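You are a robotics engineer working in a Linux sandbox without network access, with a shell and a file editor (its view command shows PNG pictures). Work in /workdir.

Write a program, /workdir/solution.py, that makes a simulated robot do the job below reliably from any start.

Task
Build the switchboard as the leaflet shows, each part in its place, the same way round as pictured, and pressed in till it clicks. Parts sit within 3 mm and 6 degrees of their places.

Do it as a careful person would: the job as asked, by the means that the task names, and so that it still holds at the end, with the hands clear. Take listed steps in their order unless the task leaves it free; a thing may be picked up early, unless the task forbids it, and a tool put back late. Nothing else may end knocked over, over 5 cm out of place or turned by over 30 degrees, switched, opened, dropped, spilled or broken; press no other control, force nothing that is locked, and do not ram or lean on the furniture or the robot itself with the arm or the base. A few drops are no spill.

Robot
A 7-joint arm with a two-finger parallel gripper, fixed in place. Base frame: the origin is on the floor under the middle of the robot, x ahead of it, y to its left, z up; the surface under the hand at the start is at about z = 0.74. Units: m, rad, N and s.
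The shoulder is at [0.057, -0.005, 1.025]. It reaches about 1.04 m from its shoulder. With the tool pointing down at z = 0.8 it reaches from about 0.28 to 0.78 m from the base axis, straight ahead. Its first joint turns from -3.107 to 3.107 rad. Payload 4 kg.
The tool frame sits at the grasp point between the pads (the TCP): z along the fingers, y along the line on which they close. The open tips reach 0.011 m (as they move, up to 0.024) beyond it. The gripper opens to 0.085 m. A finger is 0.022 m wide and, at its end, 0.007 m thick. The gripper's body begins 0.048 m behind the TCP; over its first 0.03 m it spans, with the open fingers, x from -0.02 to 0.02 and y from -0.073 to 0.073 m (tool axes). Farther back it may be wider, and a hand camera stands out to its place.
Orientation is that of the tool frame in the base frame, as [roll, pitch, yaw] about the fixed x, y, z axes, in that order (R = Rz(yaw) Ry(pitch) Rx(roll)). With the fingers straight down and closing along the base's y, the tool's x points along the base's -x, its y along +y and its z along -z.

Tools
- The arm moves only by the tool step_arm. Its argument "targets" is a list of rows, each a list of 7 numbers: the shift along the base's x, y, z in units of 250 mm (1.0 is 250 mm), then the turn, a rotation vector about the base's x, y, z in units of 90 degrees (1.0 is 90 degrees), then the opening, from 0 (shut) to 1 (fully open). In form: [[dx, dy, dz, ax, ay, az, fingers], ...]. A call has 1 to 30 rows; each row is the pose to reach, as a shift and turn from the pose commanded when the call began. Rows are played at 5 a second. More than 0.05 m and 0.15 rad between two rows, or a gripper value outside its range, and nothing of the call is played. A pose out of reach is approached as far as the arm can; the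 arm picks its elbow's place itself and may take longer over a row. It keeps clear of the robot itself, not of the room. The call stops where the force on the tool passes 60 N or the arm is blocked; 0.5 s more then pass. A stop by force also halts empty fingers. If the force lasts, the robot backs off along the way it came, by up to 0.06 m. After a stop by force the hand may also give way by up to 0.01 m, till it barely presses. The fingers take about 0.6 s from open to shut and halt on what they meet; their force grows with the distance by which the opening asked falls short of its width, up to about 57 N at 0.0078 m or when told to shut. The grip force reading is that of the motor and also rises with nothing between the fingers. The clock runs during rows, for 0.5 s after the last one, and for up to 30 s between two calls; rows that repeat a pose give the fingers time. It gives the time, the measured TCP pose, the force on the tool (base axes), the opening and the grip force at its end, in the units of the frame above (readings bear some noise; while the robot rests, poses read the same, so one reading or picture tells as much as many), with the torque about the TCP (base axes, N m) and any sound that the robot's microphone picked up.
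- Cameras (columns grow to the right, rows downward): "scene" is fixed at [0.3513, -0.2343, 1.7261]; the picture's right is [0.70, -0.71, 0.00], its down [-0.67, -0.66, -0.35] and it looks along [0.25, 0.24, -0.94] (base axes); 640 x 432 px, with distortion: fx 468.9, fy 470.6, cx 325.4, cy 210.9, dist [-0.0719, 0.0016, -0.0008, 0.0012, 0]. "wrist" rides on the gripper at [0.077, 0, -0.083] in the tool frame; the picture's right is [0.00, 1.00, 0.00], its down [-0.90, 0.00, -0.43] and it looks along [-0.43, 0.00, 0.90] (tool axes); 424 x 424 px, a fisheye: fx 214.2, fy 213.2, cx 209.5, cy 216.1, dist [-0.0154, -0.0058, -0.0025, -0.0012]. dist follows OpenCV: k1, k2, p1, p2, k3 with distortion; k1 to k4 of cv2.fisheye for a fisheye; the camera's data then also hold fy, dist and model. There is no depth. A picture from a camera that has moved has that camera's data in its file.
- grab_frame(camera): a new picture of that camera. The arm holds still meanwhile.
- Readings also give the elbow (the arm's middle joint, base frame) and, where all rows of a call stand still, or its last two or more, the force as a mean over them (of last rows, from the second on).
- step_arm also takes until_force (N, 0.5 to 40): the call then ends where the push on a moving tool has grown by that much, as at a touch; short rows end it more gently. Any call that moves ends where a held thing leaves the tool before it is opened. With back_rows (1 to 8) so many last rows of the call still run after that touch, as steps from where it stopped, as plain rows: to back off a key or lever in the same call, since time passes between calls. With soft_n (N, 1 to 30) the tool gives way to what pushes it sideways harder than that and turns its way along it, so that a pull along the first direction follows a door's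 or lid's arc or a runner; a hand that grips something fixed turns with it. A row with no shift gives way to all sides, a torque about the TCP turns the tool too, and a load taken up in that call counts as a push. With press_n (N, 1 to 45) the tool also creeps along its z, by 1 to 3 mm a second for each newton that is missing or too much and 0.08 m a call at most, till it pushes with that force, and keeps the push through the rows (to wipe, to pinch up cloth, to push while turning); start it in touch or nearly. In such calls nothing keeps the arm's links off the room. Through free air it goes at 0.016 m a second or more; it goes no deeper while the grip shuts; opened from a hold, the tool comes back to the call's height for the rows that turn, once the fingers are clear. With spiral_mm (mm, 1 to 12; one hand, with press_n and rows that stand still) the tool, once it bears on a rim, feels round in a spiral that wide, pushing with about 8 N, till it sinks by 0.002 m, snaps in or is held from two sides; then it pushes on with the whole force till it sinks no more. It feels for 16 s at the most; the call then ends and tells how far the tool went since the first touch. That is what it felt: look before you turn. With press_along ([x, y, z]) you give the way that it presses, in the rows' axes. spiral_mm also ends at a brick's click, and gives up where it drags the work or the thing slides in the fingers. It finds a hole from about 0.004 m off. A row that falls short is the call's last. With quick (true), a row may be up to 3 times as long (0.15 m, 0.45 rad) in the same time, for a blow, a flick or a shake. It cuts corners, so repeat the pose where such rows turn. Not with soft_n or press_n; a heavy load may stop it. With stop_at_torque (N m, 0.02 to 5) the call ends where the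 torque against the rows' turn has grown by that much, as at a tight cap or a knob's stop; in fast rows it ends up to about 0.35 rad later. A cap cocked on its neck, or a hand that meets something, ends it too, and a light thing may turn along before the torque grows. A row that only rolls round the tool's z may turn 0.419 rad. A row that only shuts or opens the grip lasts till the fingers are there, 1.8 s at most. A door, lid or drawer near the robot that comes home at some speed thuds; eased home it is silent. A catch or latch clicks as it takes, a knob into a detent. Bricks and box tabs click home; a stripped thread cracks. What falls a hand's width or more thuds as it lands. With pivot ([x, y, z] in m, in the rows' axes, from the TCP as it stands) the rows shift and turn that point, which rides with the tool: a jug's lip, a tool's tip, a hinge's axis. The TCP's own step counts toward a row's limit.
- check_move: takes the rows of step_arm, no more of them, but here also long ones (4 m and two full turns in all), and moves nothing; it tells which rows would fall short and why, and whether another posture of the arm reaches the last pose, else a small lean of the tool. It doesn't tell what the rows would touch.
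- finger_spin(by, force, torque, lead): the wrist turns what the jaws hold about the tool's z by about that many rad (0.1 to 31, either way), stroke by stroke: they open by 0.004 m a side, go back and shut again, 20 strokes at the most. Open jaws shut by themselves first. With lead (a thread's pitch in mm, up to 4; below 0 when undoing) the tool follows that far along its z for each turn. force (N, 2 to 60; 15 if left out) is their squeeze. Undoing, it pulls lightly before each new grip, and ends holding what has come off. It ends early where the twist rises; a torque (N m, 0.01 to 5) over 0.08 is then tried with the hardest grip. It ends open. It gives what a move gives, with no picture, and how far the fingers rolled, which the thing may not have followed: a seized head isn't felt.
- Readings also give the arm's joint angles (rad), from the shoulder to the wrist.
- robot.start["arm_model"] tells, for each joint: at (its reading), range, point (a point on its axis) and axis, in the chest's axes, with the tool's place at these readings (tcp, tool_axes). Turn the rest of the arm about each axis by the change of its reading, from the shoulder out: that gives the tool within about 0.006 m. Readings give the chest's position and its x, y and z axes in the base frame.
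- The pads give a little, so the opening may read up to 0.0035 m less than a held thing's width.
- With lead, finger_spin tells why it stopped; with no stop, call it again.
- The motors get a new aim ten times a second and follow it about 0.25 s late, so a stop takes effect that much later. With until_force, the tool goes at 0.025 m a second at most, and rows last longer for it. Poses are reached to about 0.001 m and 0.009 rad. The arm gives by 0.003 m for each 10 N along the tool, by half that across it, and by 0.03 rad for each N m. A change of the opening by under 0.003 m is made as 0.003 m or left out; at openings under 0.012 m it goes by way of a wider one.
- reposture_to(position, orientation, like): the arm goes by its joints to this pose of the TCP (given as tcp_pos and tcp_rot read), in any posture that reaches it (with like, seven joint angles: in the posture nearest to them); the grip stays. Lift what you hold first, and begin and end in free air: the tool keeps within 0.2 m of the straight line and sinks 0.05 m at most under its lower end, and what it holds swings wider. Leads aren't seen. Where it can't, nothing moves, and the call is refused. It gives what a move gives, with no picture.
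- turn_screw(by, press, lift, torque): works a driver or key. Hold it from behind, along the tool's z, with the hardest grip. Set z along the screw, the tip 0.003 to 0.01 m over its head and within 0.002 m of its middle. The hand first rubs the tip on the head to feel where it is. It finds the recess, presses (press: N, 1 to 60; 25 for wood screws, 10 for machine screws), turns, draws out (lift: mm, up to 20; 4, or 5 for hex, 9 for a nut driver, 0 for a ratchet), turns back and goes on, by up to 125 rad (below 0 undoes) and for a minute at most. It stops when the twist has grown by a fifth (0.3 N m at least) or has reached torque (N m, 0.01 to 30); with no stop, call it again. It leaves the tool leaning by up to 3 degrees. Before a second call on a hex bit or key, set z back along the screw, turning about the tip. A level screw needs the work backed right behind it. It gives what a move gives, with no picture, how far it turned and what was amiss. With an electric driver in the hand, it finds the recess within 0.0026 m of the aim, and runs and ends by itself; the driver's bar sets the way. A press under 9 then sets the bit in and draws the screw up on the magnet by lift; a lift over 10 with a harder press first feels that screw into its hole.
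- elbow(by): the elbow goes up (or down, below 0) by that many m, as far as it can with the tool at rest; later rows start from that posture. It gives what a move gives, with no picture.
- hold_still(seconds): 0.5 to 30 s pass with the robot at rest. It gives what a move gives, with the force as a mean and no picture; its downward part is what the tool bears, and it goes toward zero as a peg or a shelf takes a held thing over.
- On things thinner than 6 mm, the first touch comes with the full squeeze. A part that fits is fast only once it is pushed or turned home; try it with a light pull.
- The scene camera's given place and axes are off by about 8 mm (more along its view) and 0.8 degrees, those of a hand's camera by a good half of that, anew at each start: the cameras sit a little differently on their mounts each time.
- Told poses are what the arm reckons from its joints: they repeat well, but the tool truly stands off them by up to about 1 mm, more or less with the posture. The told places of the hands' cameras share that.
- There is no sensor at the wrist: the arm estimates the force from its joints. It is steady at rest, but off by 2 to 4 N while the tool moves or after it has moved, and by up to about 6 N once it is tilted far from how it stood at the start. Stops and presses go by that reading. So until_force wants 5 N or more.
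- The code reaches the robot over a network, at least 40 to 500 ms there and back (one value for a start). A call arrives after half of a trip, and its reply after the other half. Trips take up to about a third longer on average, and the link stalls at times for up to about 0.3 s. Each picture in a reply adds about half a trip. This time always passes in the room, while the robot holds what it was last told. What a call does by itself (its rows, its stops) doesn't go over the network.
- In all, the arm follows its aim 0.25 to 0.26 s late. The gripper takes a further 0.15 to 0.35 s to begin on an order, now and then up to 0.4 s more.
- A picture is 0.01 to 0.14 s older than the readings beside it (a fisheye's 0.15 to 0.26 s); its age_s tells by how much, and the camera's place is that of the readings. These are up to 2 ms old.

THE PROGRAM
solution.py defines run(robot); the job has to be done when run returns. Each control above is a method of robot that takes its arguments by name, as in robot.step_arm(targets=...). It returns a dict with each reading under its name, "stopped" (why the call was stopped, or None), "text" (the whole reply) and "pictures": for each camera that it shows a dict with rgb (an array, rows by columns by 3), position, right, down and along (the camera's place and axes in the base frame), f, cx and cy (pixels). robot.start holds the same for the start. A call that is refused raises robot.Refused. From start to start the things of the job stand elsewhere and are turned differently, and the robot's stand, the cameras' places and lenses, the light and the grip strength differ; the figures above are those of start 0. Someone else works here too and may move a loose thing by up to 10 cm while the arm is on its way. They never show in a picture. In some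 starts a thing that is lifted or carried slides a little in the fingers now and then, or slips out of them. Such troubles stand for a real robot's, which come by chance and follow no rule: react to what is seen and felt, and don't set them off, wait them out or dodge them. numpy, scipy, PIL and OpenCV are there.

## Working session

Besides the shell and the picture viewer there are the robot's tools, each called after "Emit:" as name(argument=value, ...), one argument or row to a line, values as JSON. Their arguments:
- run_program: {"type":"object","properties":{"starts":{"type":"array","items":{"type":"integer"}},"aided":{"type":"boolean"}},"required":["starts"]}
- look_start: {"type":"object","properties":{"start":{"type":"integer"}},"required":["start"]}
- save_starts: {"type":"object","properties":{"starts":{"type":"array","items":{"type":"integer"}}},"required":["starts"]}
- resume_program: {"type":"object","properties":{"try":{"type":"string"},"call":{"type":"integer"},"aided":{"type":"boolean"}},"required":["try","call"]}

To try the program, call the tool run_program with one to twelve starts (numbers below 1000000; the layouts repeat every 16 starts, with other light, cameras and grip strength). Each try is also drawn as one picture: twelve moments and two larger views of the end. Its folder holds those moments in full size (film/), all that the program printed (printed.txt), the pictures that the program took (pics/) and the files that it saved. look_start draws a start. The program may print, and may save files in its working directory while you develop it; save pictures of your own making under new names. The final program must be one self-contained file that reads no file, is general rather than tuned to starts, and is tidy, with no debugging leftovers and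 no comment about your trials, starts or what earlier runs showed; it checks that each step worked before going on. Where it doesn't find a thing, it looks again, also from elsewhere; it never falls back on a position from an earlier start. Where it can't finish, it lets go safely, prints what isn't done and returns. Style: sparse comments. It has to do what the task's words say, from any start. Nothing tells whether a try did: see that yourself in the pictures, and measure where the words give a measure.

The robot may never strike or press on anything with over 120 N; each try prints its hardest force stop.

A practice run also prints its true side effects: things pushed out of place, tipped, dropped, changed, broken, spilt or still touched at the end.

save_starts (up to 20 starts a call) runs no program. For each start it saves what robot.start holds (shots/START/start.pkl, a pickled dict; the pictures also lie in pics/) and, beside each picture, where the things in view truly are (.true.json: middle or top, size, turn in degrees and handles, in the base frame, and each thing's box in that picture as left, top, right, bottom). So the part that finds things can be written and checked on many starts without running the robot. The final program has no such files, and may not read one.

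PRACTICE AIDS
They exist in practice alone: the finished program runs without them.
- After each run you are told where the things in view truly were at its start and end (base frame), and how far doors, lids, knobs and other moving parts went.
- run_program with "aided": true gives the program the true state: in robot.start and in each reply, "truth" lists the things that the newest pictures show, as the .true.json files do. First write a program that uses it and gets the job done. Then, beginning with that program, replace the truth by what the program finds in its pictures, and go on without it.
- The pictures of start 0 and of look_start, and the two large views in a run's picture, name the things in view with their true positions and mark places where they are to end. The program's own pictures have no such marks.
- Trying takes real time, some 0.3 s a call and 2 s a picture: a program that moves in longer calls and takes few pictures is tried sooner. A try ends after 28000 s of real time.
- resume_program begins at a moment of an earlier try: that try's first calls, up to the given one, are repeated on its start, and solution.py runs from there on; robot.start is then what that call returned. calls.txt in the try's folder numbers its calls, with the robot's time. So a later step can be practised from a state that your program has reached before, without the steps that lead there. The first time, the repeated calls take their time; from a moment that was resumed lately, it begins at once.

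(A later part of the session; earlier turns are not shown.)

```bash
cd /workdir; sed -n 22,34p runs/005_start0/calls.txt | tr '\n' ';'; python3 - <<'E'
import json,glob
for f in glob.glob('shots/*/pics/*.true.json'):
    for o in json.load(open(f))['things']:
        o.pop('box',0)
        if not any(k in o['name'] for k in('module','knob','cover','rest')): print(f[6:9],o['name'],o['centre'],o['size'],o['yaw'],o['tilt'],o['foot_top_z'])
E

```

```text
22 44.5 s step_arm;23 44.8 s grab_frame;24 46.8 s step_arm;25 47.9 s step_arm;26 49.5 s step_arm;27 52.2 s step_arm;28 55.0 s step_arm;29 57.7 s step_arm;30 60.5 s step_arm;31 62.4 s step_arm;32 62.6 s grab_frame;33 65.8 s step_arm;34 67.2 s step_arm;8/p inlet elbow [0.517, 0.382, 0.77] [0.034, 0.017, 0.04] -90.0 0 [0.75, 0.79]
8/p inlet elbow [0.517, 0.382, 0.77] [0.034, 0.017, 0.04] -90.0 0 [0.75, 0.79]
5/p inlet elbow [0.517, 0.382, 0.77] [0.034, 0.017, 0.04] -90.0 0 [0.75, 0.79]
5/p filter housing [0.51, 0.459, 0.79] [0.051, 0.051, 0.1] 90.0 0 [0.74, 0.84]
5/p fitting stand [0.585, 0.373, 0.752] [0.044, 0.18, 0.024] -90.0 0 [0.74, 0.764]
5/p inlet elbow [0.517, 0.382, 0.77] [0.034, 0.017, 0.04] -90.0 0 [0.75, 0.79]
5/p filter housing [0.51, 0.459, 0.79] [0.051, 0.051, 0.1] 90.0 0 [0.74, 0.84]
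5/p fitting stand [0.585, 0.373, 0.752] [0.044, 0.18, 0.024] -90.0 0 [0.74, 0.764]
2/p inlet elbow [0.517, 0.382, 0.77] [0.034, 0.017, 0.04] -90.0 0 [0.75, 0.79]
2/p inlet elbow [0.517, 0.382, 0.77] [0.034, 0.017, 0.04] -90.0 0 [0.75, 0.79]
11/ inlet elbow [0.517, 0.382, 0.77] [0.034, 0.017, 0.04] -90.0 0 [0.75, 0.79]
11/ filter housing [0.51, 0.459, 0.79] [0.051, 0.051, 0.1] 90.0 0 [0.74, 0.84]
11/ filter housing [0.597, 0.459, 0.79] [0.051, 0.051, 0.1] 90.0 0 [0.74, 0.84]
11/ inlet elbow [0.517, 0.382, 0.77] [0.034, 0.017, 0.04] -90.0 0 [0.75, 0.79]
11/ filter housing [0.51, 0.459, 0.79] [0.051, 0.051, 0.1] 90.0 0 [0.74, 0.84]
11/ filter housing [0.597, 0.459, 0.79] [0.051, 0.051, 0.1] 90.0 0 [0.74, 0.84]
6/p inlet elbow [0.517, 0.282, 0.77] [0.034, 0.017, 0.04] -90.0 0 [0.75, 0.79]
6/p filter spout [0.623, 0.273, 0.828] [0.021, 0.081, 0.155] -90.0 0 [0.75, 0.905]
6/p fitting stand [0.585, 0.273, 0.752] [0.044, 0.18, 0.024] -90.0 0 [0.74, 0.764]
6/p inlet elbow [0.517, 0.282, 0.77] [0.034, 0.017, 0.04] -90.0 0 [0.75, 0.79]
6/p filter spout [0.623, 0.273, 0.828] [0.021, 0.081, 0.155] -90.0 0 [0.75, 0.905]
6/p fitting stand [0.585, 0.273, 0.752] [0.044, 0.18, 0.024] -90.0 0 [0.74, 0.764]
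7/p inlet elbow [0.517, 0.282, 0.77] [0.034, 0.017, 0.04] -90.0 0 [0.75, 0.79]
7/p filter spout [0.623, 0.273, 0.828] [0.021, 0.081, 0.155] -90.0 0 [0.75, 0.905]
7/p inlet elbow [0.517, 0.282, 0.77] [0.034, 0.017, 0.04] -90.0 0 [0.75, 0.79]
7/p filter spout [0.623, 0.273, 0.828] [0.021, 0.081, 0.155] -90.0 0 [0.75, 0.905]
0/p inlet elbow [0.517, 0.382, 0.77] [0.034, 0.017, 0.04] -90.0 0 [0.75, 0.79]
0/p inlet elbow [0.517, 0.382, 0.77] [0.034, 0.017, 0.04] -90.0 0 [0.75, 0.79]
15/ inlet elbow [0.517, 0.382, 0.77] [0.034, 0.017, 0.04] -90.0 0 [0.75, 0.79]
15/ filter spout [0.623, 0.373, 0.828] [0.021, 0.081, 0.155] -90.0 0 [0.75, 0.905]
15/ inlet elbow [0.517, 0.382, 0.77] [0.034, 0.017, 0.04] -90.0 0 [0.75, 0.79]
15/ filter spout [0.623, 0.373, 0.828] [0.021, 0.081, 0.155] -90.0 0 [0.75, 0.905]
4/p inlet elbow [0.517, 0.282, 0.77] [0.034, 0.017, 0.04] -90.0 0 [0.75, 0.79]
4/p filter housing [0.51, 0.359, 0.79] [0.051, 0.051, 0.1] 90.0 0 [0.74, 0.84]
4/p filter spout [0.623, 0.273, 0.828] [0.021, 0.081, 0.155] -90.0 0 [0.75, 0.905]
4/p inlet elbow [0.517, 0.282, 0.77] [0.034, 0.017, 0.04] -90.0 0 [0.75, 0.79]
4/p filter housing [0.51, 0.359, 0.79] [0.051, 0.051, 0.1] 90.0 0 [0.74, 0.84]
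4/p filter spout [0.623, 0.273, 0.828] [0.021, 0.081, 0.155] -90.0 0 [0.75, 0.905]
```

```bash
cd /workdir && ls -la && wc -l *.py && cat cam.py kin.py util_head.py
```

```text
total 76
drwxr-xr-x  7 agent agent 4096 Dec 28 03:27 .
drwxr-xr-x 22 root  root  4096 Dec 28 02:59 ..
-rw-r--r--  1 agent agent 1719 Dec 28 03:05 cam.py
-rw-r--r--  1 agent agent 1206 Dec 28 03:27 drift.py
-rw-r--r--  1 agent agent  557 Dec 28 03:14 kin.py
-rw-r--r--  1 agent agent  528 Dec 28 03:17 m1.pkl
-rw-r--r--  1 agent agent  276 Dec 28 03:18 m2.pkl
-rw-r--r--  1 agent agent  236 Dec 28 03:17 m2.py
-rw-r--r--  1 agent agent 1419 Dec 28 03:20 m3.py
-rw-r--r--  1 agent agent 5699 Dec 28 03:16 meas.py
drwxr-xr-x  2 agent agent 4096 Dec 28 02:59 pics
drwxr-xr-x  6 agent agent 4096 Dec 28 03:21 runs
drwxr-xr-x 18 agent agent 4096 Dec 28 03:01 shots
-rw-r--r--  1 agent agent 5618 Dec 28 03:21 solution.py
drwxr-xr-x  3 agent agent 4096 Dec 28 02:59 start0
-rw-r--r--  1 agent agent 2407 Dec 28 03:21 util_head.py
drwxr-xr-x  2 agent agent 4096 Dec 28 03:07 v
   37 cam.py
   28 drift.py
   12 kin.py
    5 m2.py
   28 m3.py
  106 meas.py
   88 solution.py
   40 util_head.py
  344 total
import numpy as np, cv2, pickle, json
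def rays(c, uv):
    uv=np.asarray(uv,float).reshape(-1,1,2)
    K=np.array([[c['f'],0,c['cx']],[0,c.get('fy',c['f']),c['cy']],[0,0,1]])
    D=np.array(c['dist'],float)
    if c['model']=='fisheye':
        x=(uv[:,0,0]-c['cx'])/c['f']; y=(uv[:,0,1]-c['cy'])/c['fy']
        td=np.hypot(x,y); t=td.copy()
        for _ in range(10):
            t2=t*t; t=td/(1+t2*(D[0]+t2*(D[1]+t2*(D[2]+t2*D[3]))))
        s=np.sin(t)/np.maximum(td,1e-9)
        d=np.stack([x*s,y*s,np.cos(t)],1)
    else:
        n=cv2.undistortPoints(uv,K,D)[:,0]
        d=np.c_[n,np.ones(len(n))]
    return d@np.array([c['right'],c['down'],c['along']])
def onz(c,uv,z):
    d=rays(c,uv); p=np.array(c['position'])
    return p+d*((z-p[2])/d[:,2:3])
def proj(c,P):
    P=np.asarray(P,float); sh=P.shape[:-1]
    q=(P.reshape(-1,3)-np.array(c['position']))@np.array([c['right'],c['down'],c['along']]).T
    D=c['dist']
    if c['model']=='fisheye':
        r=np.hypot(q[:,0],q[:,1]); t=np.arctan2(r,q[:,2]); t2=t*t
        s=t*(1+t2*(D[0]+t2*(D[1]+t2*(D[2]+t2*D[3]))))/np.maximum(r,1e-12)
        x,y=q[:,0]*s,q[:,1]*s
    else:
        a,b=q[:,0]/q[:,2],q[:,1]/q[:,2]; r2=a*a+b*b; k=1+r2*(D[0]+r2*(D[1]+r2*D[4]))
        x=a*k+2*D[2]*a*b+D[3]*(r2+2*a*a); y=b*k+D[2]*(r2+2*b*b)+2*D[3]*a*b
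    return np.stack([c['f']*x+c['cx'],c['fy']*y+c['cy']],1).reshape(sh+(2,))
def ortho(c,z,x0,x1,y0,y1,res):
    xs=np.arange(x1,x0,-res); ys=np.arange(y1,y0,-res)
    X,Y=np.meshgrid(xs,ys,indexing='ij')
    uv=proj(c,np.stack([X,Y,np.full_like(X,z)],-1)).astype(np.float32)
    return cv2.remap(c['rgb'],uv[...,0],uv[...,1],cv2.INTER_CUBIC)
def start(s): return pickle.load(open(f'/workdir/shots/{s}/start.pkl','rb'))
import numpy as np
from scipy.spatial.transform import Rotation as Rot
from cam import start
st=start(0); M=st['arm_model']
def fk(q,M=M,base=np.array([0,0,1.0248])):
    R=np.eye(3); t=np.zeros(3); pts=[];axs=[]
    for i in range(7):
        p=np.array(M['point'][i]); a=np.array(M['axis'][i]); a=a/np.linalg.norm(a)
        pts.append(R@p+t+base); axs.append(R@a)
        Ri=Rot.from_rotvec(a*(q[i]-M['at'][i])).as_matrix()
        t=R@(p-Ri@p)+t; R=R@Ri
    return R@np.array(M['tcp'])+t+base, R@np.array(M['tool_axes']).T, np.array(pts), np.array(axs)
import numpy as np, pickle
from scipy.spatial.transform import Rotation as Rot
D = Rot.from_euler('xyz', [np.pi,0,np.pi])
def ori(yaw=0,tilt=0,roll=0): return Rot.from_euler('z',yaw,degrees=True)*Rot.from_euler('y',-tilt,degrees=True)*Rot.from_euler('x',roll,degrees=True)*D
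class A:
    def __init__(s,robot):
        s.robot=robot; s.r=robot.start; s.g=1.0; s.log=[]
    @property
    def p(s): return np.array(s.r['tcp_pos'])
    @property
    def R(s): return Rot.from_euler('xyz',s.r['tcp_rot'])
    def go(s,p,R=None,g=None,v=0.04,quiet=False,**kw):
        p=np.array(p,float); R=s.R if R is None else R
        if g is not None: s.g=g
        d=p-s.p; rv=(R*s.R.inv()).as_rotvec()
        n=int(max(1,np.ceil(np.linalg.norm(d)/v),np.ceil(np.linalg.norm(rv)/0.13)))
        rows=[list(d*k/n/0.25)+list(rv*k/n/(np.pi/2))+[s.g] for k in range(1,n+1)]
        s.r=s.robot.step_arm(targets=rows+([] if kw else [rows[-1]]),**kw)
        if not quiet: print('go',p.round(4),'err mm',((s.p-p)*1e3).round(1),'deg',np.degrees((s.R*R.inv()).as_rotvec()).round(2),'q',s.r['joint angles'],'F',s.r['wrist_force'],'w',s.r['grip_width'],s.r['stopped'])
        return s.r
    def shot(s,name,cam='wrist'):
        r=s.robot.grab_frame(camera=cam)
        s.log.append(dict(name=name,cam=cam,pic=r['pictures'][cam],state={k:v for k,v in s.r.items() if k not in('pictures','truth')},truth=r.get('truth')))
    def save(s): pickle.dump(s.log,open('log.pkl','wb'))
def tip(w): return (-32.4+np.sqrt(57.15**2-(w*500-5.3)**2))*1e-3
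def fk(q,M):
    base=np.array([0,0,1.0248]); R=np.eye(3); t=np.zeros(3); pts=[];axs=[]
    for i in range(7):
        p=np.array(M['point'][i]); a=np.array(M['axis'][i]); a=a/np.linalg.norm(a)
        pts.append(R@p+t+base); axs.append(R@a)
        Ri=Rot.from_rotvec(a*(q[i]-M['at'][i])).as_matrix()
        t=R@(p-Ri@p)+t; R=R@Ri
    return R@np.array(M['tcp'])+t+base, R@np.array(M['tool_axes']).T, np.array(pts), np.array(axs)
def ik(p,R,q,M):
    q=np.array(q,float); fr=[0,1,3,4,5,6]
    for _ in range(100):
        pp,RR,pts,ax=fk(q,M); e=np.r_[p-pp,(R*Rot.from_matrix(RR).inv()).as_rotvec()]
        J=np.r_[np.cross(ax,pp-pts).T,ax.T][:,fr]; dq=np.linalg.solve(J.T@J+1e-4*np.eye(6),J.T@e); q[fr]+=dq*min(1,0.3/max(1e-9,abs(dq).max()))
    return q
def brief(r): return ' | '.join(l for l in r['text'].split('\n') if not l.startswith(('chest','elbow','joint','time','tcp_rot')))
```

```bash
cd /workdir && cat meas.py drift.py && cat solution.py | tail -80 && ls runs && ls runs/005_start0 | head -30
```

```text
from cam import *
from scipy.spatial.transform import Rotation as Rot
from scipy.optimize import least_squares
from scipy.ndimage import map_coordinates, gaussian_filter1d
np.set_printoptions(precision=4,suppress=True,linewidth=170)
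def corr(c,d):
    R=np.array([c['right'],c['down'],c['along']]).T
    R2=R@Rot.from_rotvec(d[3:6]).as_matrix()
    o=dict(c); o['position']=np.array(c['position'])+R@d[:3]; o['right'],o['down'],o['along']=R2.T
    return o
def rect(x0,x1,y0,y1,z):
    P=[(x0,y0,z),(x1,y0,z),(x1,y1,z),(x0,y1,z)]
    return [(P[i],P[(i+1)%4]) for i in range(4)]
def crect(a,b,z): return rect(-a/2,a/2,-b/2,b/2,z)
def posts(a,b,z0,z1): return [((sx*a/2,sy*b/2,z0),(sx*a/2,sy*b/2,z1)) for sx in(-1,1) for sy in (-1,1)]
def cbox(a,b,z0,z1): return (-a/2,-b/2,z0,a/2,b/2,z1)
def hidden(P,eye,boxes,eps=0.15):
    B=np.array(boxes,float); d=eye-P
    d=np.where(abs(d)<1e-9,1e-9,d)
    t0=(B[None,:,:3]+eps-P[:,None])/d[:,None]; t1=(B[None,:,3:]-eps-P[:,None])/d[:,None]
    lo=np.minimum(t0,t1).max(2); hi=np.maximum(t0,t1).min(2)
    return ((hi>np.maximum(lo,0))&(lo<1)).any(1)
def pose(v): return Rot.from_rotvec(v[3:6]).as_matrix(), v[:3]
def prep(l):
    if 'im' not in l: l['im']=cv2.GaussianBlur(l['pic']['rgb'].astype(np.float32),(0,0),0.5)
    return l['im']
GM=None
def gmask(L):
    S=np.array([l['pic']['rgb'].astype(np.float32).max(2) for l in L if l['cam']=='wrist' and l['state']['grip_width']>0.08])
    m=(np.percentile(S,85,axis=0)<95).astype(np.uint8)
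    return cv2.dilate(m,np.ones((9,9)))>0
def match(l,c,E,boxes,R,t,rad,mask,step=1.5):
    E=np.array(E,float); ei=[];fr=[]
    for i,(a,b) in enumerate(E):
        n=max(1,int(np.linalg.norm(b-a)/step)); f=(np.arange(n)+0.5)/n
        f=f[(f*np.linalg.norm(b-a)>1.2)&((1-f)*np.linalg.norm(b-a)>1.2)]
        ei+=[i]*len(f); fr+=list(f)
    ei=np.array(ei);fr=np.array(fr)
    P=E[ei,0]+(E[ei,1]-E[ei,0])*fr[:,None]; T=E[ei,1]-E[ei,0]; T/=np.linalg.norm(T,axis=1)[:,None]
    eye=R.T@(c['position']-t)*1e3
    ok=~hidden(P,eye,boxes)
    u=proj(c,P@R.T*1e-3+t); u2=proj(c,(P+T*0.5)@R.T*1e-3+t)
    ok&=(u>8).all(1)&(u<415).all(1)
    ui=np.clip(u.round().astype(int),0,423); ok&=~mask[ui[:,1],ui[:,0]]
    ei,fr,u,u2=ei[ok],fr[ok],u[ok],u2[ok]
    if not len(u): return ei,fr,u,u,fr
    tg=u2-u; tg/=np.linalg.norm(tg,axis=1)[:,None]; n=tg[:,::-1]*[1,-1]
    s=np.arange(-rad-1,rad+1.01,0.25); im=prep(l)
    pr=0
    for k in(-1,0,1):
        q=(u[:,None]+n[:,None]*s[None,:,None]+k*tg[:,None]).astype(np.float32)
        pr=pr+cv2.remap(im,q[...,0],q[...,1],cv2.INTER_CUBIC)/3
    g=np.linalg.norm(gaussian_filter1d(pr,2,axis=1,order=1),axis=2)*4
    pk=np.zeros_like(g); pk[:,1:-1]=g[:,1:-1]*((g[:,1:-1]>g[:,:-2])&(g[:,1:-1]>=g[:,2:]))
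    sc=pk*np.exp(-0.5*(s/(0.7*rad))**2)*(abs(s)<=rad); j=np.clip(sc.argmax(1),1,len(s)-2); r=np.arange(len(j))
    a,b,cc=g[r,j-1],g[r,j],g[r,j+1]
    off=s[j]+0.25*np.clip(0.5*(a-cc)/(a-2*b+cc-1e-9),-1,1)
    ok=(sc[r,j]>0)&(b>5)
    return ei[ok],fr[ok],(u+n*off[:,None])[ok],n[ok],np.minimum(b[ok]/20,1)
def draw(l,c,E,boxes,R,t,f=4,half=None):
    im=cv2.resize(np.clip((l['pic']['rgb'][...,::-1]/255.)**0.75*290,0,255).astype(np.uint8),None,fx=f,fy=f,interpolation=cv2.INTER_CUBIC)
    E=np.array(E,float); P=np.concatenate([np.linspace(a,b,max(2,int(np.linalg.norm(b-a)/1.0))) for a,b in E])
    P=P[~hidden(P,R.T@(c['position']-t)*1e3,boxes)]
    u=(proj(c,P@R.T*1e-3+t)+0.5)*f-0.5
    for x,y in u.round().astype(int): cv2.circle(im,(x,y),1,(0,255,0),-1)
    if half:
        m=u.mean(0).astype(int); im=cv2.copyMakeBorder(im,half,half,half,half,0)[m[1]:m[1]+2*half,m[0]:m[0]+2*half]
    return im[::-1,::-1]
def solve(objs,d,dims,free,mask,rads,fit_d=True,verbose=True):
    # objs: list of dict(model=fn(dims)->(E,boxes), views, v=pose6)
    for rad in rads:
        Ms=[]
        for o in objs:
            E,B=o['model'](dims); R,t=pose(o['v'])
            Ms.append([match(l,corr(l['pic'],d),E,B,R,t,rad,mask) for l in o['views']])
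        def unpack(x):
            dd=x[:6]*1e-3 if fit_d else d; dm=dict(dims); dm.update(zip(free,x[6:6+len(free)]))
            return dd,dm,x[6+len(free):].reshape(-1,6)*1e-3
        def res(x,w=True):
            dd,dm,vs=unpack(x); out=[]
            for o,M,v in zip(objs,Ms,vs):
                E=np.array(o['model'](dm)[0],float); R,t=pose(v)
                for l,(ei,fr,u,n,wt) in zip(o['views'],M):
                    P=E[ei,0]+(E[ei,1]-E[ei,0])*fr[:,None]
                    out.append(((proj(corr(l['pic'],dd),P@R.T*1e-3+t)-u)*n).sum(1)*(wt if w else 1))
            return np.concatenate(out+[(x-x0)*0.02]) if w else out
        x0=np.r_[d*1e3,[dims[k] for k in free],np.concatenate([o['v'] for o in objs])*1e3]
        x=least_squares(res,x0,loss='cauchy',f_scale=max(0.4,rad/4),max_nfev=12).x
        d,dims,vs=unpack(x)
        for o,v in zip(objs,vs): o['v']=v
        r=res(x,False)
        if verbose: print(rad,'n',sum(map(len,r)),'med',np.median(abs(np.concatenate(r))).round(3),d*1e3)
    if verbose: print([np.median(abs(a)).round(2) for a in r if len(a)])
    return d,dims
def frame_model(D):
    a,b,h=D['fa'],D['fb'],8
    E=crect(a,b,0)+crect(a,b,-h); B=[]
    xs=[(D['x0']+D['p']*i-D['w']/2,D['x0']+D['p']*i+D['w']/2) for i in range(4)]+[(D['xw']-D['ww']/2,D['xw']+D['ww']/2)]
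    for s,l in((1,D['l']),(-1,D['l2'])):
        y0,y1=s*D['ry']-l/2,s*D['ry']+l/2
        for x0,x1 in xs: E+=rect(x0,x1,y0,y1,0)+rect(x0,x1,y0,y1,-h)
    e=[-a/2]+[v for x in xs for v in x]+[a/2]
    B+=[(e[2*i],-b/2,-h,e[2*i+1],b/2,0) for i in range(6)]
    e=[-b/2,-D['ry']-D['l2']/2,-D['ry']+D['l2']/2,D['ry']-D['l']/2,D['ry']+D['l']/2,b/2]
    B+=[(-a/2,e[2*i],-h,a/2,e[2*i+1],0) for i in range(3)]
    return E,B
from kin import *
import re
np.set_printoptions(precision=2,suppress=True,linewidth=170)
def seq(f):
    Q=[]
    for l in open(f):
        m=re.search(r' q (\[[^\]]*\])',l)
        if m: Q.append((np.array(eval(m.group(1))),'stopped' in l))
    return Q
pairs=[]
for f in ('runs/004_start0/printed.txt','runs/005_start0/printed.txt'):
    Q=seq(f)
    pairs+=[(a[0],b[0]) for a,b in zip(Q[:-1],Q[1:]) if not b[1] and abs(a[0]-b[0]).max()>0.25]
def sim(a,b,W,k=0,home=None,kl=0,q0=2):
    p0,R0,_,_=fk(a); p1,R1,_,_=fk(b); rv=Rot.from_matrix(R1@R0.T).as_rotvec(); d=p1-p0
    n=int(max(1,np.ceil(np.linalg.norm(d)/0.04),np.ceil(np.linalg.norm(rv)/0.13)))*2
    q=a.copy()
    for i in range(1,n+3):
        s=min(1,i/n); p=p0+d*s; R=Rot.from_rotvec(rv*s).as_matrix()@R0
        pp,RR,pts,ax=fk(q); e=np.r_[p-pp,Rot.from_matrix(R@RR.T).as_rotvec()]
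        J=np.r_[np.cross(ax,pp-pts).T,ax.T]; Jp=(W[:,None]*J.T)@np.linalg.inv(J*W@J.T+1e-5*np.eye(6))
        z=np.zeros(7)
        if k: z=k*(home-q)
        q=q+Jp@e+(np.eye(7)-Jp@J)@z
    return q
if __name__=='__main__':
    for a,b in pairs:
        q=sim(a,b,np.ones(7)); print(a[[2,6]],b[[2,6]],'dq3 %.2f pred %.2f'%(b[2]-a[2],q[2]-a[2]),end=' || ' )
    def p(s): return np.array(s.r['tcp_pos'])
    @property
    def R(s): return Rot.from_euler('xyz',s.r['tcp_rot'])
    def go(s,p,R=None,g=None,v=0.04,quiet=False,**kw):
        p=np.array(p,float); R=s.R if R is None else R
        if g is not None: s.g=g
        d=p-s.p; rv=(R*s.R.inv()).as_rotvec()
        n=int(max(1,np.ceil(np.linalg.norm(d)/v),np.ceil(np.linalg.norm(rv)/0.13)))
        rows=[list(d*k/n/0.25)+list(rv*k/n/(np.pi/2))+[s.g] for k in range(1,n+1)]
        s.r=s.robot.step_arm(targets=rows+([] if kw else [rows[-1]]),**kw)
        if not quiet: print('go',p.round(4),'err mm',((s.p-p)*1e3).round(1),'deg',np.degrees((s.R*R.inv()).as_rotvec()).round(2),'q',s.r['joint angles'],'F',s.r['wrist_force'],'w',s.r['grip_width'],s.r['stopped'])
        return s.r
    def shot(s,name,cam='wrist'):
        r=s.robot.grab_frame(camera=cam)
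        s.log.append(dict(name=name,cam=cam,pic=r['pictures'][cam],state={k:v for k,v in s.r.items() if k not in('pictures','truth')},truth=r.get('truth')))
    def save(s): pickle.dump(s.log,open('log.pkl','wb'))
def tip(w): return (-32.4+np.sqrt(57.15**2-(w*500-5.3)**2))*1e-3
def fk(q,M):
    base=np.array([0,0,1.0248]); R=np.eye(3); t=np.zeros(3); pts=[];axs=[]
    for i in range(7):
        p=np.array(M['point'][i]); a=np.array(M['axis'][i]); a=a/np.linalg.norm(a)
        pts.append(R@p+t+base); axs.append(R@a)
        Ri=Rot.from_rotvec(a*(q[i]-M['at'][i])).as_matrix()
        t=R@(p-Ri@p)+t; R=R@Ri
    return R@np.array(M['tcp'])+t+base, R@np.array(M['tool_axes']).T, np.array(pts), np.array(axs)
def ik(p,R,q,M):
    q=np.array(q,float); fr=[0,1,3,4,5,6]
    for _ in range(100):
        pp,RR,pts,ax=fk(q,M); e=np.r_[p-pp,(R*Rot.from_matrix(RR).inv()).as_rotvec()]
        J=np.r_[np.cross(ax,pp-pts).T,ax.T][:,fr]; dq=np.linalg.solve(J.T@J+1e-4*np.eye(6),J.T@e); q[fr]+=dq*min(1,0.3/max(1e-9,abs(dq).max()))
    return q
def brief(r): return ' | '.join(l for l in r['text'].split('\n') if not l.startswith(('chest','elbow','joint','time','tcp_rot')))
def run(robot):
    a=A(robot); M=robot.start['arm_model']
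    def rep(p,yaw,q3):
        R=ori(yaw); q=ik(np.array(p),R,[0,0.4,q3,1.5,0,1.3,np.radians(yaw%360-180)],M)
        a.r=robot.reposture_to(position=list(p),orientation=list(R.as_euler('xyz')),like=list(q)); print('rep',q.round(2),a.r['joint angles'],a.r['time_s'],a.r['stopped'])
    rep([0.45,0.1,1.0],180,0); rep([0.45,0.1,1.0],180,0.6); rep([0.45,0.1,1.0],180,-0.3)
    a.r=robot.elbow(by=0.1); print('elbow',a.r['joint angles'],brief(a.r))
    a.r=robot.hold_still(seconds=5); print('still',a.r['joint angles'])
    G=lambda w:w/0.0855
    def press(n,rows=10,**kw):
        a.r=robot.step_arm(targets=[[0,0,0,0,0,0,a.g]]*rows,press_n=n,**kw); print('PRESS',n,brief(a.r))
    def down(z,f=8):
        a.go([a.p[0],a.p[1],z],until_force=f,quiet=True); print('DOWN',brief(a.r))
    def grip(g):
        a.g=g; a.r=robot.step_arm(targets=[[0,0,0,0,0,0,g]]*2); print('GRIP',brief(a.r))
    def fine(p,R,g=None):
        a.go(p,R,g); a.go(p,R)
    B=np.array([0.5752,0.2,0])
    # frame
    h=np.radians(-165.3); c=np.array([0.5346,-0.0112,0])+0.045*np.array([np.cos(h),np.sin(h),0])
    fine(c+[0,0,0.81],ori(-165.3),G(0.046)); a.go(c+[0,0,0.7748]); grip(0); a.shot('fgrip')
    a.go(c+[0,0,0.83],ori(-165.3),v=0.02); a.shot('fheld')
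    t=B+[0,-0.045,0]
    a.go(t+[0,0,0.83],ori(-90),v=0.02); fine(t+[0,0,0.815],ori(-90)); a.shot('fover')
    down(0.795); a.shot('fdown'); press(15); a.shot('fpress'); grip(G(0.046)); a.go(t+[0,0,0.84],ori(-90)); a.shot('fin')
    fine(B+[0,0,0.82],ori(-90),0); down(0.80)
    for n in (15,25,35,45): press(n)
    a.go(B+[0,0,0.86],ori(-90),1); a.shot('fin')
    for nm,(x,y,yaw),(u,v) in [('dimmer',(0.6726,-0.1576,-93.2),(45,36)),('bell',(0.7358,-0.0889,-72.2),(-11.25,-36)),('fuse',(0.6931,0.0555,-87.7),(-33.75,-36)),('socket',(0.7326,0.1106,-71.1),(45,-36))]:
        print(nm)
        a.go([x,y,0.86],ori(yaw),G(0.058)); fine([x,y,0.81],ori(yaw)); zt=0.772-0.009+tip(0.044)
        a.go([x,y,zt],ori(yaw)); grip(0); a.shot('mgrip'); a.go([x,y,0.86],ori(yaw),v=0.02)
        t=B+[v*1e-3,-u*1e-3,0]
        a.go(t+[0,0,0.85],ori(-90)); fine(t+[0,0,zt+0.045+0.003],ori(-90)); a.shot('mover')
        down(zt+0.02); 
        for n in (10,20,30,40): press(n,6)
        a.shot('min'); a.go(a.p+[0,0,0.009]); grip(G(0.054)); a.go(t+[0,0,0.86],ori(-90)); a.shot('mout')
    # cover
    h=np.radians(12.3); ex=np.array([np.cos(h),np.sin(h),0]); Rc=Rot.from_rotvec([-0.0315,-0.0677,0.2147])
    Rt=Rc*ori(180); c=np.array([0.4852,-0.2401,0.7568])+Rc.apply([-0.045,0,tip(0.026)-0.004])
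    a.go([0.5,-0.1,0.88],ori(180),G(0.04)); fine(c+Rc.apply([0,0,0.03]),Rt); a.go(c,Rt); grip(0); a.shot('cgrip')
    a.go(c+[0,0,0.07],Rt,v=0.02); a.go(a.p+[0,0.1,0],ori(192),v=0.02); a.shot('cheld'); t=B+[0,-0.045,0]
    a.go(t+[0,0,0.85],ori(-90),v=0.02); fine(t+[0,0,0.834],ori(-90)); a.shot('cover'); down(0.815); a.shot('cdown'); a.go(a.p+[0,0,0.001]); grip(G(0.034)); a.go(t+[0,0,0.86],ori(-90)); a.shot('cin')
    fine(B+[0,0,0.835],ori(-90),0); down(0.81)
    for n in (15,25,35,45): press(n)
    a.go(B+[0,0,0.87],ori(-90),1); a.shot('cin')
    a.go([0.5,0,0.9],ori(-90)); a.shot('end'); a.shot('end','scene')
    a.save()
002_start0
003_start0
004_start0
005_start0
calls.txt
film
film.png
log.pkl
pics
printed.txt
solution.py
```

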